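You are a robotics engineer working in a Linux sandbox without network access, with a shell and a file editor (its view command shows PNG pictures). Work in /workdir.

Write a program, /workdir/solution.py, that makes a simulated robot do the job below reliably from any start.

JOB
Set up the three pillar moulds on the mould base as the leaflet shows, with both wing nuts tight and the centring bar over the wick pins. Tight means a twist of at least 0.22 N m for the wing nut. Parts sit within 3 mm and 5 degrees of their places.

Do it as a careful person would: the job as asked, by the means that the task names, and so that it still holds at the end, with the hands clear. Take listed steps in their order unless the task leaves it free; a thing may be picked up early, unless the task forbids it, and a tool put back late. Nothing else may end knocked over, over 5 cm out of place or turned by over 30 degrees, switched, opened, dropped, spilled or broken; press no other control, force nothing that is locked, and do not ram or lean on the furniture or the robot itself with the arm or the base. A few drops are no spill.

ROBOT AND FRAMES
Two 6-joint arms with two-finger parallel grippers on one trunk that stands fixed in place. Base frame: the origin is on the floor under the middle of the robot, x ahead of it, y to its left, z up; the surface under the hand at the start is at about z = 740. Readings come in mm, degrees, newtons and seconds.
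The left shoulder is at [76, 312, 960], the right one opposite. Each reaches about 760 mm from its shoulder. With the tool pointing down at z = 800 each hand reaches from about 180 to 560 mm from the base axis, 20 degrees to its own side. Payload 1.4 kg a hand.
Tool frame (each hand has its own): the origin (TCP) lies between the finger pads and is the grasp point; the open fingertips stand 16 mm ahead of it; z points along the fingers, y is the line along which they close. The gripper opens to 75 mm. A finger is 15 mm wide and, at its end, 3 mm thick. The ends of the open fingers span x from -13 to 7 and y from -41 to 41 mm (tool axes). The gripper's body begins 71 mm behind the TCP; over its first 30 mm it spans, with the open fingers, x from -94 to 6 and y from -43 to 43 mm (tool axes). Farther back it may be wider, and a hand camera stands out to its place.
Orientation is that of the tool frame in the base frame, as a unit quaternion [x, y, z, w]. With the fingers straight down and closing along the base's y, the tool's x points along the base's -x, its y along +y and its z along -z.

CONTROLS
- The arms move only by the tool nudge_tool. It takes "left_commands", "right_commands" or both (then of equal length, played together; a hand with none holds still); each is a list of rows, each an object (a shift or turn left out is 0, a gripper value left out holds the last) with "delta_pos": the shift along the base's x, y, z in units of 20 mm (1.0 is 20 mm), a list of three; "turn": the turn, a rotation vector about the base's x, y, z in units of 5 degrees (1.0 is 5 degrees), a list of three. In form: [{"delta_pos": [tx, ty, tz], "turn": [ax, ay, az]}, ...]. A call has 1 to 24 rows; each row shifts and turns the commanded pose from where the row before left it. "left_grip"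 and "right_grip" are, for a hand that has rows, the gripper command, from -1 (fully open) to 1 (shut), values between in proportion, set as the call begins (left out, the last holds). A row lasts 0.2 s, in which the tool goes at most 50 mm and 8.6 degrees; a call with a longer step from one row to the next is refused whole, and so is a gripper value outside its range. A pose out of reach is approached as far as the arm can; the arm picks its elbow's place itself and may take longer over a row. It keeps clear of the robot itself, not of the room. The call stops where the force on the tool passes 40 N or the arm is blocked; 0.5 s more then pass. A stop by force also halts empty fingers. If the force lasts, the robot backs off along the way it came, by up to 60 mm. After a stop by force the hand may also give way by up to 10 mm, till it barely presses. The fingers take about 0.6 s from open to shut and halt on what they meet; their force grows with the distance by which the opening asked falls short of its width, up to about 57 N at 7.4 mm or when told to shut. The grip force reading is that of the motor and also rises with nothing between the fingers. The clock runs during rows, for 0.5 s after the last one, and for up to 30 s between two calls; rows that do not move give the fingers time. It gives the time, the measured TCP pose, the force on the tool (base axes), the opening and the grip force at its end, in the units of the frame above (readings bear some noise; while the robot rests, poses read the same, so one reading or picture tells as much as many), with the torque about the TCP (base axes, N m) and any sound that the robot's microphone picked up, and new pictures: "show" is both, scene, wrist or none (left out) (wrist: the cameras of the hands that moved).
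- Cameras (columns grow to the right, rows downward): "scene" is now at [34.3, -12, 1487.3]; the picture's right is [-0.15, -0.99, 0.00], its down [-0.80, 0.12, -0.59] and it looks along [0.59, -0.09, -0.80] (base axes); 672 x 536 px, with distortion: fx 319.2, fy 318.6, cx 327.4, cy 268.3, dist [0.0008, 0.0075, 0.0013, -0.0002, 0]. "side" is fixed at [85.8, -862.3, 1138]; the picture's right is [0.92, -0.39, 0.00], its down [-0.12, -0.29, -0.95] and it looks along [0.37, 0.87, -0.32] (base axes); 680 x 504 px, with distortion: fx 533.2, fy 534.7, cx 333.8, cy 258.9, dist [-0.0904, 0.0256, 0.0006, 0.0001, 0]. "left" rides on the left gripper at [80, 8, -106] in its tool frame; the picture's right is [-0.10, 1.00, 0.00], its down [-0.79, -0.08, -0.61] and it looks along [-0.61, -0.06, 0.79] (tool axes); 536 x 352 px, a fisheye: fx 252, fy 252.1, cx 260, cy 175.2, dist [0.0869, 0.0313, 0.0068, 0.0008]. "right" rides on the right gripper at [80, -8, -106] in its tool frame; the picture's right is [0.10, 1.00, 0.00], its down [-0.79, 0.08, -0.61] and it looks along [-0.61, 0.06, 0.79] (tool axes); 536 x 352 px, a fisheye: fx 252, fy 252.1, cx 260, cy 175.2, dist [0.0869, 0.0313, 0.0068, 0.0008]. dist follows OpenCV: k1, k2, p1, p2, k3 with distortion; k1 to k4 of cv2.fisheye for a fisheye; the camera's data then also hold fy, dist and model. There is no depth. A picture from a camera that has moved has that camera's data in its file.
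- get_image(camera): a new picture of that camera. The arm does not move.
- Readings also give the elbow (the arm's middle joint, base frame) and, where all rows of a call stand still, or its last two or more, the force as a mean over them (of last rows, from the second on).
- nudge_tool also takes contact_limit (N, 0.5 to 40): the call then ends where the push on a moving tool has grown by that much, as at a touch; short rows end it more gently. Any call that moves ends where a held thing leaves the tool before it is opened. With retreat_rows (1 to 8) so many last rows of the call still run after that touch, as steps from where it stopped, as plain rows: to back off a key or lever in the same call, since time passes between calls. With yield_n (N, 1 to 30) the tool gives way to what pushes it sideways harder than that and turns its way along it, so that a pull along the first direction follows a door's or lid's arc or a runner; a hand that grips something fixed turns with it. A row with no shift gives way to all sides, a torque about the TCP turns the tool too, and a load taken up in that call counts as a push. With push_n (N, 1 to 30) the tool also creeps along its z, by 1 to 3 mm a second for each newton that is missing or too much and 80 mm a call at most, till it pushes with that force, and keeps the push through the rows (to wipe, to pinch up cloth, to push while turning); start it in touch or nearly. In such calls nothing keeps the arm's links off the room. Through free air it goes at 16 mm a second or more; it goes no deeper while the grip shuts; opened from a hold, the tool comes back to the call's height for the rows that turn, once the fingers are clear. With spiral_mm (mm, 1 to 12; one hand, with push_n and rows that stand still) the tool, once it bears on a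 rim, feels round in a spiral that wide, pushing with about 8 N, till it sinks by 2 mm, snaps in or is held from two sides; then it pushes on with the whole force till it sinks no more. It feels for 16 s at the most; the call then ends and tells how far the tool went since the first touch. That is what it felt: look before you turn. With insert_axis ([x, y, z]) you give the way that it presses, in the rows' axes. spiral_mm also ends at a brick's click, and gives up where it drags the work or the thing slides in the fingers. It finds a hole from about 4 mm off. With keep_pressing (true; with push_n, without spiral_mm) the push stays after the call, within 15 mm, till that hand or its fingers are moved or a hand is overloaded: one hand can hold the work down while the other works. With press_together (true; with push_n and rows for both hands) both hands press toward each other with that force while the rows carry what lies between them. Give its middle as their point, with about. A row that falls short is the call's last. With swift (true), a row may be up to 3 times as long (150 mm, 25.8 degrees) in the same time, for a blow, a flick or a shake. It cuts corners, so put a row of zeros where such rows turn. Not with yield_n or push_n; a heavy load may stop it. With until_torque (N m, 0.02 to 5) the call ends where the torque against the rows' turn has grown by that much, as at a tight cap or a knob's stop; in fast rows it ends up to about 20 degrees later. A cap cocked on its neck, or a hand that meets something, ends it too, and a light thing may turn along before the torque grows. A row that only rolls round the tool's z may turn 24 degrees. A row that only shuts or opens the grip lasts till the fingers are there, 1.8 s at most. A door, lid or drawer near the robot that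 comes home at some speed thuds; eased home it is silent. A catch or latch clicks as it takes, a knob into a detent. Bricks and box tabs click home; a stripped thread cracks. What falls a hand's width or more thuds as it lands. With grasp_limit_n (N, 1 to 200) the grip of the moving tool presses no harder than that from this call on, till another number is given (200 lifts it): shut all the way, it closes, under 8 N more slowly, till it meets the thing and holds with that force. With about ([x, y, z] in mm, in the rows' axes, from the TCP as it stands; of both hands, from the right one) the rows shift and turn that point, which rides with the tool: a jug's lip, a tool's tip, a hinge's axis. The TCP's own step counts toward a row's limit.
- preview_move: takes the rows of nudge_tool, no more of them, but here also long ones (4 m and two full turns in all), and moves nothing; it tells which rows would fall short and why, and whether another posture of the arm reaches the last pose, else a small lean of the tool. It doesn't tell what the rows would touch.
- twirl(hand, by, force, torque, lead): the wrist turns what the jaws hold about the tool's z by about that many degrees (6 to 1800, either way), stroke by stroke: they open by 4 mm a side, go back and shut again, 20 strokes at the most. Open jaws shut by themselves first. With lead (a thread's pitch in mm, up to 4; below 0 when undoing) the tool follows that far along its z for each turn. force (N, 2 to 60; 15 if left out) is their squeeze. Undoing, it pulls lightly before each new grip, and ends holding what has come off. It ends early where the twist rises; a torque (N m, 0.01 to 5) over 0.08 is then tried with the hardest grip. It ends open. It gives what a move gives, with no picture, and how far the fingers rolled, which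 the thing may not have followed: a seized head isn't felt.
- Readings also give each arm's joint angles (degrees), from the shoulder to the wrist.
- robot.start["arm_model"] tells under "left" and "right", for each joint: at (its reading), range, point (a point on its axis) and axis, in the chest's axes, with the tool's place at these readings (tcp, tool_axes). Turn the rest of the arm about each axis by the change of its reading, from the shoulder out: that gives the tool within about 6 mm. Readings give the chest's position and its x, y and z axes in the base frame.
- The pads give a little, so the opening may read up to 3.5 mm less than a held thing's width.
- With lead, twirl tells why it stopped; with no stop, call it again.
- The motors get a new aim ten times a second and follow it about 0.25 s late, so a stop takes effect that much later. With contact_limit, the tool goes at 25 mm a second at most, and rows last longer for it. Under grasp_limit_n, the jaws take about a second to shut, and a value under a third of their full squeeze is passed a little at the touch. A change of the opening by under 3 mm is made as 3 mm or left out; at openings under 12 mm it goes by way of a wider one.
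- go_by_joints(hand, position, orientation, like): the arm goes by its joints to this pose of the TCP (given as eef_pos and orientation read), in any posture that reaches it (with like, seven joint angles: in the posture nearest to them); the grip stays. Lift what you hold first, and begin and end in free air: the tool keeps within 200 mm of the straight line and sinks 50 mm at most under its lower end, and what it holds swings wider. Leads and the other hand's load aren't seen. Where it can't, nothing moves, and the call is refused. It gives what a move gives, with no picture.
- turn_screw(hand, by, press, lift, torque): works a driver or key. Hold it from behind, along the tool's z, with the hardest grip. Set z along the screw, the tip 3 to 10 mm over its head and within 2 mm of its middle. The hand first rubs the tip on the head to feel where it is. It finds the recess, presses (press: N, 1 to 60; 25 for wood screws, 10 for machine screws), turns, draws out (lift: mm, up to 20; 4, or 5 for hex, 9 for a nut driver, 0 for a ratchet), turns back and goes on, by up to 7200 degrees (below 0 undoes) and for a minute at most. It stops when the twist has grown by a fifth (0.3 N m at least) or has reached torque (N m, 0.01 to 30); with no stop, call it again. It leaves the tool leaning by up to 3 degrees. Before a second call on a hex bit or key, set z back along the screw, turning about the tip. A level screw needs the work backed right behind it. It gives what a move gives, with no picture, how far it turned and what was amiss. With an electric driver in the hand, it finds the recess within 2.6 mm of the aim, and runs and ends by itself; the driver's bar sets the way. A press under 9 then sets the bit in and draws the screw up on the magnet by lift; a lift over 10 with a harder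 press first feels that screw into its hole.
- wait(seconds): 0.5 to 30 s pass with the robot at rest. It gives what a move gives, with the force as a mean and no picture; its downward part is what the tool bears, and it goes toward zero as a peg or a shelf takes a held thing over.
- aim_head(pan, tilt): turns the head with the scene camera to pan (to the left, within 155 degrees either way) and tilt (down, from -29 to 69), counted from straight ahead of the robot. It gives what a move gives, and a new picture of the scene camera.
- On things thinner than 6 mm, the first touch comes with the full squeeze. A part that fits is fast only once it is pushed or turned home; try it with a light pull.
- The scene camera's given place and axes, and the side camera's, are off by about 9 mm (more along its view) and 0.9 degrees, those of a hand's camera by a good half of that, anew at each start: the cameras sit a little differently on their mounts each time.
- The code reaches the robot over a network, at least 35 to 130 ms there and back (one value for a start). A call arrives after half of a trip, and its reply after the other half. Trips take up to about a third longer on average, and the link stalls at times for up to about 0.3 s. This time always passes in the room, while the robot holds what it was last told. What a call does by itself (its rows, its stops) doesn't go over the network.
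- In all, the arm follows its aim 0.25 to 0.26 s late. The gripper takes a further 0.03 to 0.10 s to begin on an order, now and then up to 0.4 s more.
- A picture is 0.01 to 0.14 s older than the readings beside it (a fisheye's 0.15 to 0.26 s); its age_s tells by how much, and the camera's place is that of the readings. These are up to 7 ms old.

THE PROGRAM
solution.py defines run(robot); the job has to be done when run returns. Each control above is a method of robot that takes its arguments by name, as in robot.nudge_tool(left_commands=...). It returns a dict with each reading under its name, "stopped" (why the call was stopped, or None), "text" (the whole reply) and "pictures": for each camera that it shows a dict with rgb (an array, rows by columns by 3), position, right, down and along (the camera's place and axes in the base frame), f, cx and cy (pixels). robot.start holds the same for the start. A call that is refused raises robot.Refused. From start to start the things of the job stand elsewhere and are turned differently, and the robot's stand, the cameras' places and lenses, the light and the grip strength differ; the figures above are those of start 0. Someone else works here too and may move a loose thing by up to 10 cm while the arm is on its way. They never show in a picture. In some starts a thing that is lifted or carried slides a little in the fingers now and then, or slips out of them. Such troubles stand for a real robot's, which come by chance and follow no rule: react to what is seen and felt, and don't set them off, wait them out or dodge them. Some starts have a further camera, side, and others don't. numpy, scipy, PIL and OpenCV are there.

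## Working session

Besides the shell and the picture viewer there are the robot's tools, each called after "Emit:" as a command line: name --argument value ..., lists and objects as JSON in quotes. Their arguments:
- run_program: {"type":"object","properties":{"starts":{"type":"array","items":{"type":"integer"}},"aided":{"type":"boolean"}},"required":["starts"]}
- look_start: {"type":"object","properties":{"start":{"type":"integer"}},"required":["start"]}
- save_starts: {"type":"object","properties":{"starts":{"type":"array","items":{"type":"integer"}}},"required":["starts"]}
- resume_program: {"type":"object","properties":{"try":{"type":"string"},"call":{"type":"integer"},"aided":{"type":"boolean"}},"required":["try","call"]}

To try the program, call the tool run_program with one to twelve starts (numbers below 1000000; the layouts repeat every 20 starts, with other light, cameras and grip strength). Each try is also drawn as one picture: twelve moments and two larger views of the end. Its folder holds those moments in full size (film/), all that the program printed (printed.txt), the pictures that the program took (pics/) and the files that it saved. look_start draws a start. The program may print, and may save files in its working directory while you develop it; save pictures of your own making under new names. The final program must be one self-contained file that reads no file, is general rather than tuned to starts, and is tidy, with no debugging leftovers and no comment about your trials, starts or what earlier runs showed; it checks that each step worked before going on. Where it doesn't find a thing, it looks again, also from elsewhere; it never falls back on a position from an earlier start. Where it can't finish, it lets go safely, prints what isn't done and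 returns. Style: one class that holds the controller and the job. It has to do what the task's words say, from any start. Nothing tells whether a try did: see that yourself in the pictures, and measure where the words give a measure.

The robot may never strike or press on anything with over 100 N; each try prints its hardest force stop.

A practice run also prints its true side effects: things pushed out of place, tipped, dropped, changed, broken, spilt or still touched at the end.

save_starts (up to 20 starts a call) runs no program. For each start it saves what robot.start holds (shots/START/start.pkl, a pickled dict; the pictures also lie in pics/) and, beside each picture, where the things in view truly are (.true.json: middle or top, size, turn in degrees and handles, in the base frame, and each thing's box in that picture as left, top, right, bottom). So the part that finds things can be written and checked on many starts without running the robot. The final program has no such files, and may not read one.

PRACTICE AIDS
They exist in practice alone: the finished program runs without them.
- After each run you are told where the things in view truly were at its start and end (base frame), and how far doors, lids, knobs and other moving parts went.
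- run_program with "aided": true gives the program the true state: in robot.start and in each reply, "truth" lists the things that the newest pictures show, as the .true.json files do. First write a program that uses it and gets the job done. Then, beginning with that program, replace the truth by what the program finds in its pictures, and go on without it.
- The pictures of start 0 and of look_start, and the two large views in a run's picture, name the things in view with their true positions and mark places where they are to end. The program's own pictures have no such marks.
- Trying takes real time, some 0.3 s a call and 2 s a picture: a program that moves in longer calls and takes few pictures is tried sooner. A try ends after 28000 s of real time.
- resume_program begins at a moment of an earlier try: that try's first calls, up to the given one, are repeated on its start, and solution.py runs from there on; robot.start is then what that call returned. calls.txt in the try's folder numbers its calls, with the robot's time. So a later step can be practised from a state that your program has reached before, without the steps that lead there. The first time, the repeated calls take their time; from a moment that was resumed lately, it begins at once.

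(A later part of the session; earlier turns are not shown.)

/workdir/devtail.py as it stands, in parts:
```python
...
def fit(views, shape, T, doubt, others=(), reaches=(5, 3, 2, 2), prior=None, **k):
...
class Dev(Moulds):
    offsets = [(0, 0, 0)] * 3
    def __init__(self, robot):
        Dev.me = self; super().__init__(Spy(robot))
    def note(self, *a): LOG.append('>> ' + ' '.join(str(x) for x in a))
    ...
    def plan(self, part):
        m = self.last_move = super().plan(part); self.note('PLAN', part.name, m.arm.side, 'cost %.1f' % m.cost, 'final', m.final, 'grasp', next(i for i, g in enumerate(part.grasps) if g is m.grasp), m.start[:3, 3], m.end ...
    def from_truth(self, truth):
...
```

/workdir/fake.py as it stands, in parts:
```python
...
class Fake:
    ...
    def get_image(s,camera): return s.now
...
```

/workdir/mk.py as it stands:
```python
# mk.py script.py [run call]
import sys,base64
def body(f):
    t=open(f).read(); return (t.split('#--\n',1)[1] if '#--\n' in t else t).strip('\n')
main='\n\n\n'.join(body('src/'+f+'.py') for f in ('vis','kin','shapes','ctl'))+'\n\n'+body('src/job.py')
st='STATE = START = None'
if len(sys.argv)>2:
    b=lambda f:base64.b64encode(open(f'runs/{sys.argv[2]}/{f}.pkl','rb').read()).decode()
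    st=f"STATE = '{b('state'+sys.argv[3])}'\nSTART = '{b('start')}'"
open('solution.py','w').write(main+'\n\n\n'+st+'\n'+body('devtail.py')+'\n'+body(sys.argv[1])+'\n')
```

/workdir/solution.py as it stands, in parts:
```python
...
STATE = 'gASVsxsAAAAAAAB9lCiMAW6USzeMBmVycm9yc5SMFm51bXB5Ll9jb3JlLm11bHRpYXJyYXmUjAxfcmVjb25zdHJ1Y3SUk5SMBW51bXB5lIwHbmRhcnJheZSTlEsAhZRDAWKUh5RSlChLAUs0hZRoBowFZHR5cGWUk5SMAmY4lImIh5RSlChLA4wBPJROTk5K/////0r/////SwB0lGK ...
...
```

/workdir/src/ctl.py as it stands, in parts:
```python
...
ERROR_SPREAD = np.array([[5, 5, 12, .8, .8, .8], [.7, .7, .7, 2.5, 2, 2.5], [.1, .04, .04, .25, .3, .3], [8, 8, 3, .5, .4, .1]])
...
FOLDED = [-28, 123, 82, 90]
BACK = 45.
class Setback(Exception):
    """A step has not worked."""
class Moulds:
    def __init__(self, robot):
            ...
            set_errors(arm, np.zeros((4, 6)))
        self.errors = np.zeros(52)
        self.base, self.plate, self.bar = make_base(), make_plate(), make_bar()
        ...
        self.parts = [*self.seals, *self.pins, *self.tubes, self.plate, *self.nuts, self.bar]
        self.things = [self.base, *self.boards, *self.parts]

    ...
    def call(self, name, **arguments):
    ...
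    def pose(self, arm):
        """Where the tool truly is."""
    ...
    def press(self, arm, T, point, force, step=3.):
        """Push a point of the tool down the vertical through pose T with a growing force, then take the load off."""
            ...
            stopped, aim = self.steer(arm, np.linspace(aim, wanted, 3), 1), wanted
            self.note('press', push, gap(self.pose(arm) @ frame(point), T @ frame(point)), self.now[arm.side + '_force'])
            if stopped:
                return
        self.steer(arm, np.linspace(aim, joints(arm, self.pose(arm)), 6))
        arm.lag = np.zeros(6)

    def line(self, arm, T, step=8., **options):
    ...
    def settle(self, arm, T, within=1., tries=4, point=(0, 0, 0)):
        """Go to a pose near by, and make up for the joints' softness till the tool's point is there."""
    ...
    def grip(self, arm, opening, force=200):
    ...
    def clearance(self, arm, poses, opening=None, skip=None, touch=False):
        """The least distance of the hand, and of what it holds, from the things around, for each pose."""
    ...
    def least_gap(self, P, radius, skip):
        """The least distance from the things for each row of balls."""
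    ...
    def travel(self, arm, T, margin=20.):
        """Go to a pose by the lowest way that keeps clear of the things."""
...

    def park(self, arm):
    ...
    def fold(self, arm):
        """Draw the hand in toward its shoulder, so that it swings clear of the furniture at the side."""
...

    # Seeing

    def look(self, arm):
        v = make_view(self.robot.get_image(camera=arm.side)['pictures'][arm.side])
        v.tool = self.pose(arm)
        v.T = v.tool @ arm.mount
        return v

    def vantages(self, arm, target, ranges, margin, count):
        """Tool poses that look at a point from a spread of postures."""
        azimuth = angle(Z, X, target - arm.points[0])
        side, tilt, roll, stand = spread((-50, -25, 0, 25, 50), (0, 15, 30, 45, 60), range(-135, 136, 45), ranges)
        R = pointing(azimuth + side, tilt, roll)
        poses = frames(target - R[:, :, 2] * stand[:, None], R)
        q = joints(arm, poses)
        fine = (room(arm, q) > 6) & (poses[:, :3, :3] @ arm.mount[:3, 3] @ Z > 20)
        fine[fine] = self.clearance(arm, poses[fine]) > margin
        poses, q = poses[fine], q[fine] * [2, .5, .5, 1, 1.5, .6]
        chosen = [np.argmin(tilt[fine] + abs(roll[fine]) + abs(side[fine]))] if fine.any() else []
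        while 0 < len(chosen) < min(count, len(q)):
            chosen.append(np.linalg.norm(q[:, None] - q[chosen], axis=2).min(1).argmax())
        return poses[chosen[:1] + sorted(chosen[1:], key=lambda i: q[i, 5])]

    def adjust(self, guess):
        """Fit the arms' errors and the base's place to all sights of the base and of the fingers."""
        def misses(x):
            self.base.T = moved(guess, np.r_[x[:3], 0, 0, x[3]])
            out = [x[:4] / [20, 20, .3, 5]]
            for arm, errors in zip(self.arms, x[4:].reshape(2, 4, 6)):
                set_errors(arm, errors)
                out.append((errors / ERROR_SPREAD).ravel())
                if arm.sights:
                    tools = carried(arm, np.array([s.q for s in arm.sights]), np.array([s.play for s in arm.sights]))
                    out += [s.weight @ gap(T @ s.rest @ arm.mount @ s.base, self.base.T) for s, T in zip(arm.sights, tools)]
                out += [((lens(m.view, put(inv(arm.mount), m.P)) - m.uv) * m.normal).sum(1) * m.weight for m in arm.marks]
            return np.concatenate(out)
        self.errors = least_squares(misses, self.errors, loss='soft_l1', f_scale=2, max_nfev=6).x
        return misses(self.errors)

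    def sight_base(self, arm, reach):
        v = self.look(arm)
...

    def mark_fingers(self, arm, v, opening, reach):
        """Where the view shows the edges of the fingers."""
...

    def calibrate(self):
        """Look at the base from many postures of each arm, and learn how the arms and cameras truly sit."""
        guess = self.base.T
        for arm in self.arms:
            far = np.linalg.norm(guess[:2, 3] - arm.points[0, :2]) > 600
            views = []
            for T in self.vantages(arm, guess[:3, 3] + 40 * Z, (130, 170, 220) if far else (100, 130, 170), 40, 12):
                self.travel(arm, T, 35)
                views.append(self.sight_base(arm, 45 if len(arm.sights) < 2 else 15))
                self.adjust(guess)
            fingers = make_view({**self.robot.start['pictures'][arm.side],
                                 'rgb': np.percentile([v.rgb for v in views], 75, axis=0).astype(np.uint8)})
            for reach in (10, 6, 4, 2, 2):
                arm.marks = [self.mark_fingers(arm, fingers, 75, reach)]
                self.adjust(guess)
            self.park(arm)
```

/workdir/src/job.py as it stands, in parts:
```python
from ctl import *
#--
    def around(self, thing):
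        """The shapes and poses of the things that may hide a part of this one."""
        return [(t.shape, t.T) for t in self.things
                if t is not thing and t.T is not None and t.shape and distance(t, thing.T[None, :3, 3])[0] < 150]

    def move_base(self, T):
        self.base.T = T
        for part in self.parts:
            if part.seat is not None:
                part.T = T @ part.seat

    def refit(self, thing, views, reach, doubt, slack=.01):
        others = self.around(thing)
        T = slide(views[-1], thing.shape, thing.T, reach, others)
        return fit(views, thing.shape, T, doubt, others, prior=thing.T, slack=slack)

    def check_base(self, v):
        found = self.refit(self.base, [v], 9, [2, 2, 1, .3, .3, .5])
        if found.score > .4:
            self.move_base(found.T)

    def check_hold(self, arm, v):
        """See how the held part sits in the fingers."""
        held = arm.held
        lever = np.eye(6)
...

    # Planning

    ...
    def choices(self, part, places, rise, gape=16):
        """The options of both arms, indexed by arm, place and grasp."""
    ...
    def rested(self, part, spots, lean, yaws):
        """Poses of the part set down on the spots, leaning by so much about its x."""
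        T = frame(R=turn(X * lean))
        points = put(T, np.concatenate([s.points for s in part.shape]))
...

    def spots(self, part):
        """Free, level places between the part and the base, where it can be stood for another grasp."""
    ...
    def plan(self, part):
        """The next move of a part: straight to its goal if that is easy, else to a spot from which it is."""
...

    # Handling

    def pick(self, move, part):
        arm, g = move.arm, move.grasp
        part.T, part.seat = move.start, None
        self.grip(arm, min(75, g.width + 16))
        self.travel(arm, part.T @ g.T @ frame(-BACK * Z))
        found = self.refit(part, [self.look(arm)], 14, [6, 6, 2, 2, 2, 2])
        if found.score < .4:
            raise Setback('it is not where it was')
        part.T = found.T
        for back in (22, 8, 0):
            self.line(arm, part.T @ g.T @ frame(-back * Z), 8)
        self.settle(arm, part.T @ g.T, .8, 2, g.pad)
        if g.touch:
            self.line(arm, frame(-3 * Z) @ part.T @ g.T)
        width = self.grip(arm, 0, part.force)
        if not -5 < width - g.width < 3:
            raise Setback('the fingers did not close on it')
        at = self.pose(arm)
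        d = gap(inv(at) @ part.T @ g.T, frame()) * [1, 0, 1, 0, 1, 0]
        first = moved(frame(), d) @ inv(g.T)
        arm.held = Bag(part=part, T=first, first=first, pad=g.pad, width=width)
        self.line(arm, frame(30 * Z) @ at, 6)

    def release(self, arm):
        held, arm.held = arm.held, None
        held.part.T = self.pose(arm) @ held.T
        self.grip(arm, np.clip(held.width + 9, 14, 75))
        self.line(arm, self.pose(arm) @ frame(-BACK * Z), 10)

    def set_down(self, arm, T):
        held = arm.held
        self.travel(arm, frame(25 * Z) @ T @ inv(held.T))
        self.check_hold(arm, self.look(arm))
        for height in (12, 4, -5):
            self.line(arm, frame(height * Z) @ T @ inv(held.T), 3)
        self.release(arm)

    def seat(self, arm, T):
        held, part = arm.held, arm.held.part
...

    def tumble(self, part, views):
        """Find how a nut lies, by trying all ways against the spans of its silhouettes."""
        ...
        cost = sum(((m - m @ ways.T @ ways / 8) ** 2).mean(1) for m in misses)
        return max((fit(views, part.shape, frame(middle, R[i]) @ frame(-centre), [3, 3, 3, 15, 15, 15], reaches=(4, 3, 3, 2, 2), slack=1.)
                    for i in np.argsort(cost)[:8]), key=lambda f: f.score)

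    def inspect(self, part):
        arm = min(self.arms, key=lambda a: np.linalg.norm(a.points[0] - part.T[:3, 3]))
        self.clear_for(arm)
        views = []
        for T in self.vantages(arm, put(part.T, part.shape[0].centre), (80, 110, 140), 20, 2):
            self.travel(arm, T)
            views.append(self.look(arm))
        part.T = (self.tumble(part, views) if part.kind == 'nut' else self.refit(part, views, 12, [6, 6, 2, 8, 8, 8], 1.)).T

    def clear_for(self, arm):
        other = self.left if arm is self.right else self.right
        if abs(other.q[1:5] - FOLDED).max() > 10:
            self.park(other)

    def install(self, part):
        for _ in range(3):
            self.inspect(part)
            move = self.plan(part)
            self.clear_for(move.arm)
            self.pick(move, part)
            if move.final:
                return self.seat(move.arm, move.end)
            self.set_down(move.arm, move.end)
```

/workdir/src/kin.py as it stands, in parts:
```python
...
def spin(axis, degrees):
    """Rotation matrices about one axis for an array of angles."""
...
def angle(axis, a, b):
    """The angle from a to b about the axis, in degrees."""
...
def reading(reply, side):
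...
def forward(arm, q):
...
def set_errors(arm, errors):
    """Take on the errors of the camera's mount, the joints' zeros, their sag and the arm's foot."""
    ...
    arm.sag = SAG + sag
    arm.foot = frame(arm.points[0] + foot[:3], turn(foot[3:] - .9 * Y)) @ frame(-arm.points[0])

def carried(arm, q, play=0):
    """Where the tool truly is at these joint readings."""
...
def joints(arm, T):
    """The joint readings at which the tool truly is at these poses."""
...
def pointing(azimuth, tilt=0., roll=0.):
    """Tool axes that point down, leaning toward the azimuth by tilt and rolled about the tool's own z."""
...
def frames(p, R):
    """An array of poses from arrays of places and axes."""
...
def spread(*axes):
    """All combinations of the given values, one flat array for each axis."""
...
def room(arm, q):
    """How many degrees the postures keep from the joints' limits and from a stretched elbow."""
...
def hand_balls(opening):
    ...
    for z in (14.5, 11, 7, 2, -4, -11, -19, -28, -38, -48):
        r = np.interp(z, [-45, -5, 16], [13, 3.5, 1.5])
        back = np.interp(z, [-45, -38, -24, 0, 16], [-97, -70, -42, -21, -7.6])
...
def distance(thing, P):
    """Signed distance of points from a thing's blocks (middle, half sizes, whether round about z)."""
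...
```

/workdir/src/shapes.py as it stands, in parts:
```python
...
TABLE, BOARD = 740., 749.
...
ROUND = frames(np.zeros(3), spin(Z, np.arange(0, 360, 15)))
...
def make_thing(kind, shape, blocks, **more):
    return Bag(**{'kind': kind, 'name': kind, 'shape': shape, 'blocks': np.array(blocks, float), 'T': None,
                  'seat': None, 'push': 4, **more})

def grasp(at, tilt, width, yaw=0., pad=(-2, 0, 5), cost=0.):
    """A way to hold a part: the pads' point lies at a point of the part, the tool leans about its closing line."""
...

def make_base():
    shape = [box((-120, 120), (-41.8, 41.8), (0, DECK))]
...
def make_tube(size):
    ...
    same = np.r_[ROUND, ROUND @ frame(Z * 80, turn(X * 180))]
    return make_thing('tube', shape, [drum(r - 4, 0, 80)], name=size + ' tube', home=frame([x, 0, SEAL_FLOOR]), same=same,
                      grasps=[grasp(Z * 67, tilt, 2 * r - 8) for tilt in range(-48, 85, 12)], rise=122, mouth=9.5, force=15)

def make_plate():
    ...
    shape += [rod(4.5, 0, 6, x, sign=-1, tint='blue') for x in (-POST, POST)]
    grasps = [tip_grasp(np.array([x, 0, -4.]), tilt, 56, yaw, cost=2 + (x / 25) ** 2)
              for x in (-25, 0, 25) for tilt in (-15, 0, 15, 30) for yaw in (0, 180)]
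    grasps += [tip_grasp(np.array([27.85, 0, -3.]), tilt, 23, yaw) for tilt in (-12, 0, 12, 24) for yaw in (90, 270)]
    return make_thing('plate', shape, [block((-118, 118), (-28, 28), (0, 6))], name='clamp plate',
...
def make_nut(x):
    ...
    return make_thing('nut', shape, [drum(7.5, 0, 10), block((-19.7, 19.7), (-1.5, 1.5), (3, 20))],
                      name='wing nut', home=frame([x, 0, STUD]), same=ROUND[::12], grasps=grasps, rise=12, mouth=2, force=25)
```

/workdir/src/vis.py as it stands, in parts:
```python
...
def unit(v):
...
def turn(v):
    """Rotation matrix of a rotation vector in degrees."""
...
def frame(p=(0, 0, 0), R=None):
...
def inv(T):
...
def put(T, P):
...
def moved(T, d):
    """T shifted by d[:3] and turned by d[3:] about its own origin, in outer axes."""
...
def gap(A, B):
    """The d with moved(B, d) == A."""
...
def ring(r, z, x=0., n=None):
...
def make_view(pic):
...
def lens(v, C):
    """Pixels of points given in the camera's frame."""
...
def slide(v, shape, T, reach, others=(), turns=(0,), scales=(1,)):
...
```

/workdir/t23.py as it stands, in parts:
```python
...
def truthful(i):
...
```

View /workdir/v/a.png

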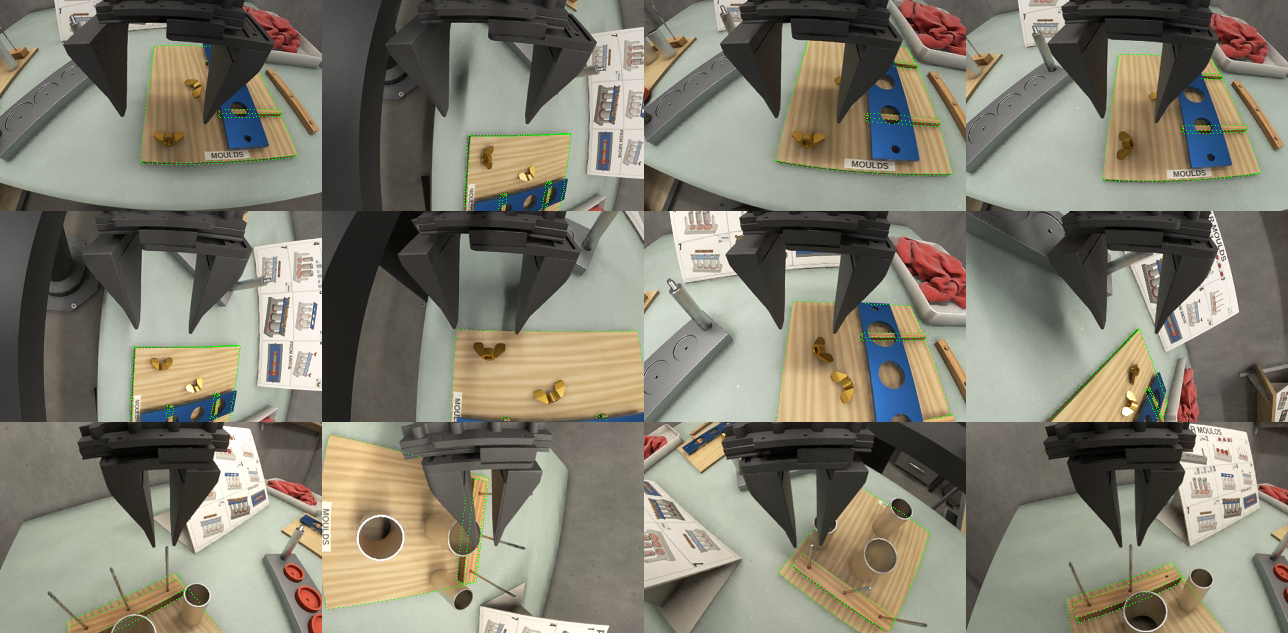

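```bash
cd /workdir && cp -r src src_old1 && python - <<'E'
s=open('src/kin.py').read()
s=s.replace("    arm.foot = frame(arm.points[0] + foot[:3]","    arm.foot = arm.stand = frame(arm.points[0] + foot[:3]")
open('src/kin.py','w').write(s)

s=open('src/shapes.py').read()
s=s.replace("'seat': None, 'push': 4, **more","'seat': None, 'push': 4, 'leans': [0], **more")
s=s.replace("rise=122, mouth=9.5, force=15)","rise=122, mouth=9, force=15, leans=[0, 90])")
s=s.replace("rise=12, mouth=2, force=25)","rise=12, mouth=2, force=25, leans=[0, 116])")
s=s.replace("def make_base():",'''def corners(part):
    return np.concatenate([s.points for s in part.shape if s.sign > 0])


def resting(part, lean):
    """The pose of a part that rests on the origin, leaning by so much about its x."""
    T = frame(R=turn(X * lean))
    points = put(T, corners(part))
    return frame(-np.r_[(points.min(0) + points.max(0))[:2] / 2, points[:, 2].min()]) @ T


def make_base():''')
open('src/shapes.py','w').write(s)

s=open('src/ctl.py').read()
s=s.replace("self.errors = np.zeros(52)","self.errors = np.zeros(60)")
s=s.replace("        self.things = [self.base, *self.boards, *self.parts]","        self.landmarks = [self.base, *self.boards]\n        self.things = self.landmarks + self.parts")
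a=s.index('    # Seeing')
s=s[:a]+'''    # Seeing

    def around(self, thing):
        """The shapes and poses of the things that may hide a part of this one."""
        return [(t.shape, t.T) for t in self.things
                if t is not thing and t.T is not None and t.shape and distance(t, thing.T[None, :3, 3])[0] < 150]

    def refit(self, thing, views, reach, doubt, slack=.01):
        others = self.around(thing)
        T = slide(views[-1], thing.shape, thing.T, reach, others)
        return fit(views, thing.shape, T, doubt, others, prior=thing.T, slack=slack)

    def snap(self, arm):
        v = make_view(self.robot.get_image(camera=arm.side)['pictures'][arm.side])
        v.T = self.pose(arm) @ arm.mount
        return v

    def look(self, arm, at):
        """A picture of a place; the base or the board next to it shows where the hand is, better than the joints do."""
        arm.foot = arm.stand
        v = self.snap(arm)
        mark = min(self.landmarks, key=lambda t: distance(t, at[None])[0])
        found = self.refit(mark, [v], 9, [2, 2, 2, .4, .4, .4])
        v.anchored = found.score > .45
        if v.anchored:
            arm.foot = mark.T @ inv(found.T) @ arm.foot
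        v.T = self.pose(arm) @ arm.mount
        return v

    def vantages(self, arm, target, ranges, margin):
        """Tool poses that look at a point, the most upright first."""
        azimuth = angle(Z, X, target - arm.points[0])
        side, tilt, roll, stand = spread((-75, -50, -25, 0, 25, 50, 75), (0, 15, 30, 45, 60), range(-135, 136, 45), ranges)
        R = pointing(azimuth + side, tilt, roll)
        poses = frames(target - R[:, :, 2] * stand[:, None], R)[np.argsort(tilt + abs(roll) + abs(side), kind='stable')]
        poses = poses[(room(arm, joints(arm, poses)) > 6) & (poses[:, :3, :3] @ arm.mount[:3, 3] @ Z > 20)]
        return poses[self.clearance(arm, poses) > margin]

    def adjust(self, guesses):
        """Fit the arms' errors and the landmarks' places to all sights of them and of the fingers."""
        def misses(x):
            places = x[48:].reshape(3, 4)
            for mark, guess, d in zip(self.landmarks, guesses, places):
                mark.T = moved(guess, np.r_[d[:3], 0, 0, d[3]])
            out = [(places / [20, 20, .3, 5]).ravel()]
            for arm, errors in zip(self.arms, x[:48].reshape(2, 4, 6)):
                set_errors(arm, errors)
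                out.append((errors / ERROR_SPREAD).ravel())
                if arm.sights:
                    tools = carried(arm, np.array([s.q for s in arm.sights]), np.array([s.play for s in arm.sights]))
                    out += [s.weight @ gap(T @ s.rest @ arm.mount @ s.T, s.mark.T) for s, T in zip(arm.sights, tools)]
                out += [((lens(m.view, put(inv(arm.mount), m.P)) - m.uv) * m.normal).sum(1) * m.weight for m in arm.marks]
            return np.concatenate(out)
        self.errors = least_squares(misses, self.errors, loss='soft_l1', f_scale=2, max_nfev=6).x
        return misses(self.errors)

    def sight(self, arm, v, mark, reach):
        T = slide(v, mark.shape, mark.T, reach, turns=(-4, 0, 4), scales=(.93, .97, 1.02))
        found = fit([v], mark.shape, T, [20] * 3 + [5] * 3, reaches=(6, 5, 3, 2, 2))
        if found.score > .5 and found.seen > 500:
            doubt = 4 * np.linalg.inv(found.info) + np.diag([.4, .4, .4, .12, .12, .15]) ** 2
            arm.sights.append(Bag(q=arm.q, play=arm.play, rest=inv(forward(arm, arm.q)) @ reading(self.now, arm.side), mark=mark,
                                  T=inv(v.T) @ found.T, weight=np.linalg.cholesky(np.linalg.inv(doubt)).T))

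'''+s[s.index('    def mark_fingers'):s.index('    def calibrate')]+'''    def calibrate(self):
        """Look at the base and the boards from many postures, and learn how the arms and cameras truly sit."""
        guesses = [mark.T for mark in self.landmarks]
        for arm, board in zip(self.arms, self.boards):
            views = []
            for mark, count in ((self.base, 10), (board, 5)):
                far = mark is board or np.linalg.norm(mark.T[:2, 3] - arm.points[0, :2]) > 600
                poses = self.vantages(arm, mark.T[:3, 3] + 40 * Z, (130, 170, 220) if far else (100, 130, 170), 40)
                q = joints(arm, poses) * [2, .5, .5, 1, 1.5, .6]
                chosen = [0]
                while len(chosen) < min(count, len(q)):
                    chosen.append(np.linalg.norm(q[:, None] - q[chosen], axis=2).min(1).argmax())
                for i in [0] + sorted(chosen[1:], key=lambda i: q[i, 5]):
                    self.travel(arm, poses[i], 35)
                    views.append(self.snap(arm))
                    self.sight(arm, views[-1], mark, 45 if sum(s.mark is mark for s in arm.sights) < 2 else 15)
                    self.adjust(guesses)
            fingers = make_view({**self.robot.start['pictures'][arm.side],
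                                 'rgb': np.percentile([v.rgb for v in views], 75, axis=0).astype(np.uint8)})
            for reach in (10, 6, 4, 2, 2):
                arm.marks = [self.mark_fingers(arm, fingers, 75, reach)]
                self.adjust(guesses)
            self.park(arm)
'''
s=s.replace("""            self.note('press', push, gap(self.pose(arm) @ frame(point), T @ frame(point)), self.now[arm.side + '_force'])
            if stopped:
                return
""","""            miss = put(self.pose(arm), point) - put(T, point)
            self.note('press', push, miss, self.now[arm.side + '_force'])
            if stopped:
                return
            if miss[2] < -6 or np.linalg.norm(miss[:2]) > 5 or (miss[2] < 2.5 and put(at, point)[2] - put(self.pose(arm), point)[2] < 1.2):
                break
""")
open('src/ctl.py','w').write(s)

s=open('src/job.py').read()
planning=s[s.index('    # Planning'):s.index('    # Handling')]
a=planning.index('        T = frame(R=turn(X * lean))'); b=planning.index('    def spots(')
planning=planning[:a]+"        return (np.array(spots)[:, None] @ ROUND[::24 // yaws] @ resting(part, lean)).reshape(-1, 4, 4)\n\n"+planning[b:]
tumble=s[s.index('    def tumble('):s.index('    def inspect(')].replace("corners","points").replace("slack=1.","slack=.5")
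open('src/job.py','w').write('''from ctl import *
#--
    def level_under(self, P):
        """The height of the table or board under the points."""
        z = np.full(len(P), TABLE)
        for board in self.boards:
            Q = put(inv(board.T), P)
            for b in board.blocks:
                z[(abs(Q[:, :2] - b[:2]) < b[3:5]).all(1)] = TABLE + b[2] + b[5]
        return z

    def laid(self, part, T):
        """The nearest pose in which the part rests flat, and whether it then lies wholly on one level."""
        if part.kind == 'tube' and T[2, 2] < -.7:
            T = T @ part.same[-1]
        lean = min(part.leans, key=lambda a: abs(np.degrees(np.arccos(T[2, 2])) - a))
        way = np.cross(Z, T[:3, 2]) if lean else T[:3, 0]
        if lean and part.kind == 'nut':
            way = T[:3, 0] * np.sign(T[:3, 0] @ way)
        middle = Z * np.ptp(corners(part)[:, 2]) / 2
        flat = frame(R=spin(Z, angle(Z, X, way))) @ resting(part, lean)
        flat = frame((put(T, middle) - put(flat, middle)) * [1, 1, 0]) @ flat
        levels = self.level_under(put(flat, corners(part)))
        return frame(Z * levels.max()) @ flat, np.ptp(levels) < 1

'''+tumble+'''    def inspect(self, part):
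        """Look at a loose part from two sides and find how it lies."""
        middle = put(part.T, corners(part).mean(0))
        arm = min(self.arms, key=lambda a: np.linalg.norm(a.points[0] - middle))
        self.clear_for(arm)
        poses = self.vantages(arm, middle, (80, 110, 140), 20)
        eyes = (poses @ arm.mount)[:, :3, 3]
        sights = unit(eyes - middle)
        cost = np.interp(self.least_gap(np.linspace(eyes, middle + 0 * eyes, 30, axis=1)[:, :-3], 0, part), [0, 20], [2, 0])
        cost += np.arange(len(poses)) / len(poses) + np.linalg.norm(eyes - middle, axis=1) / 200
        views = []
        for i in cost.argmin(), (cost + 5 * np.maximum(sights @ sights[cost.argmin()], .6)).argmin():
            self.travel(arm, poses[i])
            views.append(self.look(arm, middle))
        found = self.tumble(part, views) if part.kind == 'nut' else self.refit(part, views, 12, [6, 6, 3, 8, 8, 8], .5)
        T, even = self.laid(part, found.T)
        flat = fit(views, part.shape, T, [4, 4, .5, .4, .4, 6], self.around(part), (5, 4, 3, 2, 2), slack=.7)
        part.flat = flat.score > found.score - (.15 if even else .02)
        part.T = flat.T if part.flat else found.T

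    def check_hold(self, arm, v):
        """See how the held part sits in the fingers."""
        held = arm.held
        lever = np.eye(6)
        lever[:3, 3:] = np.radians(np.cross(np.eye(3), held.first[:3, 3] - held.pad)).T
        doubt = lever @ np.diag([1.2, .3, 1.2, .7, 1.5, .7]) ** 2 @ lever.T
        tool = v.T @ inv(arm.mount)
        held.part.T = tool @ held.T
        others = [(shape, inv(tool) @ T) for shape, T in self.around(held.part)]
        found = fit([Bag(**{**vars(v), 'T': arm.mount})], held.part.shape, held.T, doubt, others, (8, 5, 3, 2, 2), held.first)
        if found.score > .4:
            held.T = found.T
        held.part.T = tool @ held.T

'''+planning+'''    # Handling

    def clear_for(self, arm):
        other = self.left if arm is self.right else self.right
        if abs(other.q[1:5] - FOLDED).max() > 10:
            self.park(other)

    def pick(self, move, part):
        arm, g = move.arm, move.grasp
        part.T, part.seat = move.start, None
        self.clear_for(arm)
        self.grip(arm, min(75, g.width + 16))
        self.travel(arm, part.T @ g.T @ frame(-BACK * Z))
        found = self.refit(part, [self.look(arm, part.T[:3, 3])], 14, [4, 4, .7, .5, .5, 2])
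        if found.score < .35:
            raise Setback('it is not where it was')
        part.T = found.T
        for back in (22, 8, 0):
            self.line(arm, part.T @ g.T @ frame(-back * Z), 8)
        self.settle(arm, part.T @ g.T, .8, 2, g.pad)
        if g.touch:
            self.line(arm, frame(-2 * Z) @ part.T @ g.T)
        width = self.grip(arm, 0, part.force)
        if not -5 < width - g.width < 3:
            raise Setback('the fingers did not close on it')
        at = self.pose(arm)
        d = gap(inv(at) @ part.T @ g.T, frame()) * [1, 0, 1, 0, 1, 0]
        first = moved(frame(), d) @ inv(g.T)
        arm.held = Bag(part=part, T=first, first=first, pad=g.pad, width=width)
        self.line(arm, frame(30 * Z) @ at, 6)

    def release(self, arm):
        held, arm.held = arm.held, None
        held.part.T = self.pose(arm) @ held.T
        self.grip(arm, np.clip(held.width + 9, 14, 75))
        self.line(arm, self.pose(arm) @ frame(-BACK * Z), 10)

    def lower(self, arm, T, end=-1.):
        """Lower the held part toward a pose till it is there or bears on something; gives the height that is left."""
        def height():
            return (self.pose(arm) @ arm.held.T)[2, 3] - T[2, 3]
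        stalls = 0
        while height() > end and stalls < 2:
            before = height()
            self.line(arm, frame(Z * min(before - 3.5, before * .4)) @ T @ inv(arm.held.T), 3)
            self.note('lower', gap(self.pose(arm) @ arm.held.T, T), self.now[arm.side + '_force'])
            stalls = stalls + 1 if before - height() < 1 else 0
        return height()

    def set_down(self, arm, T):
        self.travel(arm, frame(25 * Z) @ T @ inv(arm.held.T))
        self.check_hold(arm, self.look(arm, T[:3, 3]))
        self.lower(arm, T, -4)
        self.release(arm)

    def plain_spot(self, arm, T):
        """A pose near T in which the camera sees the held part's foot against the bare table."""
        poses = frames(T[:3, 3] + [s * r + Z * h for h in (10, 50) for r in (50, 80, 110) for s in ring(1, 0, n=12)], T[:3, :3])
        poses = poses[(room(arm, joints(arm, poses)) > 2) & (self.clearance(arm, poses) > 15)]
        if not len(poses):
            return T
        feet, eyes = (poses @ arm.held.T)[:, :3, 3], (poses @ arm.mount)[:, :3, 3]
        behind = np.linspace(feet, feet + (feet - eyes) * ((TABLE - feet[:, 2]) / (feet - eyes)[:, 2])[:, None], 8, axis=1)
        free = np.min([distance(t, behind).min(1) for t in self.things if t.T is not None and t is not arm.held.part], 0)
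        return poses[np.argmax(np.minimum(free, 35) - np.linalg.norm(poses[:, :3, 3] - T[:3, 3], axis=1) / 20)]

    def seat(self, arm, T):
        held, part = arm.held, arm.held.part

        def aim(height):
            return frame(height * Z) @ T @ inv(held.T)

        def miss():
            return gap(self.pose(arm) @ held.T, T)
        if part.kind == 'pin':
            self.travel(arm, self.plain_spot(arm, aim(part.rise + 8)), 15)
            self.check_hold(arm, self.snap(arm))
        self.travel(arm, aim(part.rise + 8), 15)
        for height in (part.rise + 4, part.mouth + 4):
            self.settle(arm, aim(height), 1, 2, held.T[:3, 3])
            v = self.look(arm, T[:3, 3])
            if part.kind != 'pin':
                self.check_hold(arm, v)
        if part.kind in ('pin', 'tube'):
            seal = min(self.seals, key=lambda s: np.linalg.norm(s.T[:3, 3] - T[:3, 3]))
            found = self.refit(seal, [v], 3, [1, 1, .2, .2, .2, .2])
            if found.score > .5:
                seal.T = found.T
                T = frame([*seal.T[:2, 3], T[2, 3]], T[:3, :3])
        for off in self.offsets:
            self.settle(arm, frame(off) @ aim(part.mouth + 2.5), .6, 4, held.T[:3, 3])
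            self.note('hover', miss())
            self.lower(arm, frame(off) @ T)
            self.press(arm, frame(off) @ aim(0), held.T[:3, 3], part.push)
            self.note('end', miss(), self.now[arm.side + '_force'])
            self.look(arm, T[:3, 3])
            if miss()[2] < part.mouth / 3 + 1:
                break
        else:
            raise Setback('it does not go into its place')
        self.line(arm, aim(miss()[2]))
        self.release(arm)
        found = self.refit(part, [self.look(arm, T[:3, 3])], 6, [2, 2, 1, 2, 2, 2])
        self.note('after', gap(found.T, T), found.score)
        part.T, part.seat = T, inv(self.base.T) @ T

    def install(self, part):
        for _ in range(5):
            self.inspect(part)
            move = self.plan(part)
            self.pick(move, part)
            if move.final:
                return self.seat(move.arm, move.end)
            self.set_down(move.arm, move.end)
''')
s=open('devtail.py').read()
s=s.replace("def look(self, arm):\n        v = super().look(arm)","def snap(self, arm):\n        v = super().snap(arm)")
s=s.replace("offsets = [(0, 0, 0)] * 3","offsets = [(0, 0, 0), (0, 0, 0), (1.5, 0, 0), (-1.5, 0, 0), (0, 1.5, 0), (0, -1.5, 0)]\n    def tr(self, p):\n        c = put(p.T, corners(p).mean(0)); L = [t for t in self.truth or [] if t['name'].replace('mould ', '') in p.name]\n        return L and (lambda t: (t['centre'], t['yaw'], t['tilt']))(min(L, key=lambda t: np.linalg.norm(t['centre'] - c)))\n    def inspect(self, p):\n        super().inspect(p); self.note('INSPECT', p.name, put(p.T, Z * np.ptp(corners(p)[:, 2]) / 2), np.degrees(np.arccos(p.T[2, 2])).round(), p.flat, self.tr(p))")
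s=s.replace("m.start[:3, 3], m.end[:3, 3]); return m","m.start[:3, 3], m.end[:3, 3], 'tilts', *[np.degrees(np.arccos(np.clip(x,-1,1))).round() for x in (-(m.start @ m.grasp.T)[2, 2], -(m.end @ m.grasp.T)[2, 2], m.end[2, 2])]); return m")
open('devtail.py','w').write(s)
E
cat > s1.py <<'E'
def script(m):
    if not STATE:
        m.fold(m.left)
        for a in m.arms: m.park(a)
        m.call('aim_head', pan=-8, tilt=58); m.from_truth(m.now['truth'])
        m.calibrate(); m.note(m.errors[48:], '\n', m.errors[:48].reshape(2, 24))
    for p in m.seals + m.pins + m.tubes + [m.plate]:
        if p.seat is None:
            m.mark(p.name); m.install(p)
    m.mark('plate on')
    for p in m.nuts:
        for i in range(4):
            m.inspect(p)
            if p.T[2,2]>.9: break
            mv=m.plan(p); m.pick(mv,p); m.set_down(mv.arm,mv.end)
        m.mark('nut')
E
python mk.py s1.py && python fake.py 1 | tail
```

```text
  File "/workdir/solution.py", line 1122, in install
    move = self.plan(part)
  File "/workdir/solution.py", line 1173, in plan
    m = self.last_move = super().plan(part); self.note('PLAN', part.name, m.arm.side, 'cost %.1f' % m.cost, 'final', m.final, 'grasp', next(i for i, g in enumerate(part.grasps) if g is m.grasp), m.start[:3, 3], m.end[:3, 3], 'tilts', *[np.degrees(np.arccos(np.clip(x,-1,1))).round() for x in (-(m.start @ m.grasp.T)[2, 2], -(m.end @ m.grasp.T)[2, 2], m.end[2, 2])]); return m
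                         ~~~~~~~~~~~~^^^^^^
  File "/workdir/solution.py", line 1009, in plan
    raise Setback('no grasp is in reach')
solution.Setback: no grasp is in reach

calls 390 real 48
```

```bash
cd /workdir && cat > t26.py <<'E'
from t23 import *
m=truthful(int(sys.argv[1]))
for p in m.seals+m.pins+m.tubes: p.T=m.base.T@p.home
p=m.plate
print(m.choices(p,[p.T],30)[0][1,0].round(0)); print(m.choices(p,[m.base.T@p.home],p.rise,7)[0][1,0].round(0))
for g in p.grasps[-8:]:
    for T,gape in((p.T,16),(m.base.T@p.home,7)):
        G=T@g.T; print(S.joints(m.right,G).round(),m.clearance(m.right,G[None],g.width+gape,p),end=' ')
    print()
E
python t26.py 1
```

```text
[ 4. inf  3. inf  3. inf  4. inf  3. inf  3. inf  2. inf  3. inf  5. inf  3. inf  3. inf  3. inf  2.  2.  2.  2.  3.  2.  9.  2.]
[ 6.  8.  6.  5. inf  4. inf  4.  6.  6.  6.  4. inf  3. inf  4.  7.  6.  6.  4. 10.  3. inf  6. inf inf inf inf inf inf inf inf]
[ -7.  40. 105.  34. 102. -97.] [5.3] [ 30.  12. 125.  33.  84. 152.] [-3.8] 
[-28.  50.  86.  50.  80.  62.] [5.3] [ 39.  47.  71.  74.  93. -18.] [-3.8] 
[ -12.   40.  102.   39.   90. -102.] [5.5] [ 33.  19. 112.  49.  89. 155.] [-3.8] 
[-24.  44.  94.  43.  90.  67.] [5.5] [ 38.  35.  88.  57.  89. -20.] [-3.8] 
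[ -17.   41.   97.   45.   79. -107.] [5.5] [ 35.  28.  98.  65.  94. 158.] [-3.5] 
[-19.  40.  99.  37. 102.  71.] [5.5] [ 36.  25. 103.  41.  85. -22.] [-3.5] 
[ -22.   45.   91.   54.   68. -114.] [5.6] [ 37.  39.  82.  82.  98. 161.] [-3.3] 
[-13.  38. 104.  33. 114.  75.] [5.6] [ 34.  16. 117.  25.  80. -22.] [-3.3] 
```

```bash
cd /workdir && python - <<'E'
s=open('src/kin.py').read()
s=s.replace("r = np.interp(z, [-45, -5, 16], [13, 3.5, 1.5])","r = np.interp(z, [-48, -36, -11, 16], [12.5, 9, 3.8, 1.4])")
open('src/kin.py','w').write(s)
s=open('src/shapes.py').read()
s=s.replace("[27.85, 0, -3.]","[27.85, 0, 0]").replace("cost=2 + (x / 25) ** 2","cost=12 + (x / 25) ** 2")
open('src/shapes.py','w').write(s)
s=open('src/job.py').read()
s=s.replace("self.level_under(put(flat, corners(part)))","self.level_under(put(flat, np.concatenate([s.edges[:, :3] for s in part.shape])))")
s=s.replace("np.clip(held.width + 9, 14, 75)","np.clip(held.width + (7 if held.part.kind == 'plate' else 11), 14, 75)")
open('src/job.py','w').write(s)
E
python mk.py s1.py && python t26.py 1 | head -4 && python fake.py 1 | tail -5
```

```text
[ 9. inf  8. inf  8. inf  9. inf  8. inf  7. inf  7. inf  8. inf 10. inf  8. inf  8. inf  8. inf  2.  2.  2.  1.  3.  1.  8.  2.]
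[11. 13. 11. 10. inf  9. inf  9. 11. 11. 11.  9. inf  8. inf  9. 12. 11. 11.  9. 15.  8. inf 11. inf inf inf inf inf inf inf inf]
[ -7.  40. 105.  35. 102. -97.] [6.3] [ 30.  11. 125.  33.  84. 152.] [-0.7] 
[-28.  50.  86.  51.  80.  62.] [6.3] [ 39.  46.  71.  74.  93. -18.] [-0.7] 
  File "/workdir/solution.py", line 887, in tumble
    raise Setback('it is not where it was')
solution.Setback: it is not where it was

calls 423 real 49
```

```bash
cd /workdir && sed -i 's/\[drum(r - 4, 0, 80)\]/[drum(r - 4, 0, 77)]/' src/shapes.py && python mk.py s1.py && python t26.py 1 | head -2
```

```text
[ 9. inf  8. inf  8. inf  9. inf  8. inf  7. inf  7. inf  8. inf 10. inf  8. inf  8. inf  8. inf  2.  2.  2.  1.  3.  1.  8.  2.]
[11. 13. 11. 10. inf  9. inf  9. 11. 11. 11.  9. inf  8. inf  9. 12. 11. 11.  9. 15.  8. inf 11. inf  9. inf  5. inf  3. inf  3.]
```

Emit:
run_program --starts '[1]' --aided true

```text
start 1: the program ran to its end; ended at 598 s after 350 calls; force stops 0; side effects: none; picture: runs/022_start1/film.png
truly, at the start (base frame, mm): mould base middle [382.0, -100.0, 798.0], turned 148.0 degrees; small seal middle [303.0, 169.0, 753.0], turned 103.0 degrees; wick pin middle [530.0, 248.0, 814.0], turned -87.0 degrees; small mould tube middle [485.0, 94.0, 789.0], turned -42.0 degrees; medium seal middle [338.0, 63.0, 755.0], turned 87.0 degrees; wick pin middle [534.0, 178.0, 814.0], turned -87.0 degrees; medium mould tube middle [381.0, 174.0, 789.0], turned 97.0 degrees; large seal middle [311.0, 246.0, 755.0], turned 29.0 degrees; wick pin middle [537.0, 109.0, 814.0], turned -87.0 degrees; large mould tube middle [474.0, 181.0, 789.0], turned 33.0 degrees; clamp plate middle [410.0, -421.0, 761.0], turned 0.0 degrees;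 centring bar middle [390.0, -549.0, 746.0], turned -169.0 degrees; wing nut middle [311.0, -320.0, 755.0], turned 90.0 degrees; wing nut middle [401.0, -361.0, 755.0], turned -157.0 degrees; black bag middle [140.0, 766.0, 949.0], its own corners [[8.0, 570.0, 948.0], [271.0, 570.0, 951.0], [271.0, 970.0, 948.0], [8.0, 970.0, 948.0]], 100% lying open; clamp board middle [410.0, -395.0, 749.0], turned -90.0 degrees
truly, at the end (base frame, mm): mould base middle [382.0, -100.0, 798.0], turned 148.0 degrees; small seal middle [433.0, -132.0, 766.0], turned -2.0 degrees; wick pin middle [433.0, -131.0, 808.0], turned -131.0 degrees; small mould tube middle [485.0, 94.0, 789.0], turned -42.0 degrees; medium seal middle [399.0, -93.0, 768.0], turned 79.0 degrees; wick pin middle [348.0, -73.0, 764.0], turned -149.0 degrees; medium mould tube middle [427.0, 74.0, 789.0], turned 170.0 degrees; large seal middle [326.0, -8.0, 764.0], turned 63.0 degrees; wick pin middle [312.0, -50.0, 764.0], turned -138.0 degrees; large mould tube middle [333.0, -72.0, 806.0], turned 7.0 degrees; clamp plate middle [410.0, -421.0, 761.0], turned 0.0 degrees; centring bar middle [390.0, -549.0, 746.0], turned -169.0 degrees; wing nut middle [311.0, -320.0, 755.0], turned 90.0 degrees; wing nut middle [401.0, -361.0, 755.0], turned -157.0 degrees; seal board middle [442.0, 174.0, 755.0], turned -87.0 degrees
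Traceback (most recent call last):
  File "solution.py", line 1208, in run
    script(m)
    ~~~~~~^^^
  File "solution.py", line 1221, in script
    m.mark(p.name); m.install(p)
                    ~~~~~~~~~^^^
  File "solution.py", line 1123, in install
    self.pick(move, part)
    ~~~~~~~~~^^^^^^^^^^^^
  File "solution.py", line 1028, in pick
    raise Setback('it is not where it was')
<run_path>.Setback: it is not where it was

calls 350 real 737
```

```bash
cd /workdir && grep -E "^>>|MARK|^ \[" runs/022_start1/log.txt | grep -vE "lower|press" | cut -c1-150 | head -70
```

```text
>> [-0.3 -1.2  0.9  0.4  0.1  1.2 -0.3  0.4  1.6 -2.2 -0.3  0.1] 
 [[-3.1  0.6  3.5 -0.1  0.5 -0.3  0.4  1.1 -0.1  0.   1.5  1.4 -0.  -0.  -0.   0.1 -0.1 -0.1  1.2 -1.1  3.   0.3 -0.1 -0. ]
 [-2.1 -3.5  4.4 -0.2 -0.2 -0.3  0.5 -0.1 -0.  -0.7  1.4 -2.8  0.  -0.  -0.   0.3 -0.1 -0.  -1.4  1.5  1.3 -0.1  0.6  0. ]]
== MARK large seal call 73
>> INSPECT large seal [310.6 246.  755.9] 0.0 True ([311.0, 246.0, 755.0], 29.0, 0)
>> PLAN large seal left cost 2.9 final True grasp 10 [310.6 246.  749.4] [330.6 -69.7 759.4] tilts 12.0 12.0 0.0
>> hover [ 0.2  0.2  4.5  0.  -0.2 -0.2]
>> end [-1.1 -0.8  0.2 -0.3  0.1 -0. ] [0.2, 1.0, 4.2]
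>> after [-0.3 -4.3  2.2 -2.5  0.5  0. ] 0.7986692425756042
== MARK medium seal call 108
>> INSPECT medium seal [338.5  62.5 756. ] 2.0 False ([338.0, 63.0, 755.0], 87.0, 0)
>> PLAN medium seal right cost 2.3 final True grasp 3 [338.5  62.8 749.5] [ 381.7 -101.2  759.4] tilts 13.0 12.0 0.0
>> hover [ 0.3 -0.5  4.3  0.1 -0.1  0.1]
>> end [-0.3 -0.5  0.3 -0.2  0.2 -0.1] [-2.0, -2.1, 3.9]
>> after [-0.7 -2.   0.8 -0.3 -0.2  0.3] 0.8995334987853829
== MARK small seal call 141
>> INSPECT small seal [302.2 168.5 753.5] 19.0 False ([303.0, 169.0, 753.0], 103.0, 19)
>> PLAN small seal right cost 2.8 final True grasp 10 [304.3 168.9 747.3] [ 432.8 -132.6  759.4] tilts 13.0 12.0 0.0
>> hover [-0.7 -0.6  3.1  0.   0.2  0.1]
>> end [-0.1 -0.1 -1.5 -0.2  0.3 -0.1] [-1.9, -1.8, 3.3]
>> after [ 1.  -0.3 -1.1 -1.4  1.8  0. ] 0.8780266565841408
== MARK large wick pin call 181
>> INSPECT large wick pin [537.9 109.8 833.9] 1.0 True ([536.0, 109.0, 814.0], -87.0, 1)
>> PLAN large wick pin left cost 5.4 final True grasp 3 [538.6 110.  770.9] [330.6 -69.7 745.9] tilts 16.0 16.0 0.0
>> hover [  6.7 -10.2  28.7  -1.8  -1.1   0.2]
>> end [ 59.3 -61.1 -33.6 -10.8  -9.2   1.8] [-2.7, 4.0, 8.7]
>> after [ -2.2   6.8 -40.7   2.2  -1.   -1.1] 0.37662481637842127
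== MARK medium wick pin call 220
>> INSPECT medium wick pin [536.7 178.1 834.1] 1.0 True ([534.0, 178.0, 814.0], -87.0, 1)
>> PLAN medium wick pin left cost 5.3 final True grasp 3 [536.4 179.  771.1] [ 381.7 -101.2  745.9] tilts 15.0 16.0 0.0
>> hover [ 10.  -27.7  28.5  -4.9  -1.8   0.4]
>> end [ -4.5  11.  -11.5   2.3   0.8  -0.7] [0.7, 0.5, -1.0]
>> after [ -1.9  11.3 -14.5   3.   -0.4  -0.4] 0.20849086444825862
== MARK small wick pin call 259
>> INSPECT small wick pin [531.  248.9 813.1] 1.0 False ([530.0, 248.0, 814.0], -87.0, 1)
>> PLAN small wick pin left cost 8.9 final True grasp 6 [531.2 250.2 750.1] [ 432.8 -132.6  745.9] tilts 26.0 26.0 0.0
>> hover [ 1.2 -0.8 21.8 -0.2 -0.3 -0. ]
>> end [ 1.8 -3.4 -7.3 -0.5  0.1 -0.1] [-0.6, 0.2, 2.5]
>> after [ 2.  -5.3 -6.   0.6  0.4 -0.3] 0.6909368294306424
== MARK large tube call 304
>> INSPECT large tube [474.6 182.1 789.1] 0.0 True ([474.0, 181.0, 789.0], 33.0, 0)
>> PLAN large tube left cost 2.3 final True grasp 6 [474.7 181.9 749.1] [330.6 -69.7 763.4] tilts 24.0 24.0 0.0
>> hover [ 0.7 -0.6 12.4 -0.1  0.3  0.2]
>> end [ 2.  -2.4  2.7 -0.1 -0.6 -0. ] [0.1, 1.9, 3.4]
>> after [ 1.6 -0.6  3.1  0.6 -0.1  0.1] 0.7749527954092443
== MARK medium tube call 341
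>> INSPECT medium tube [385.  164.5 788.9] 0.0 True ([427.0, 74.0, 789.0], 170.0, 0)
>> PLAN medium tube right cost 3.1 final True grasp 6 [385.  164.5 748.9] [ 381.7 -101.2  763.4] tilts 24.0 24.0 0.0
```

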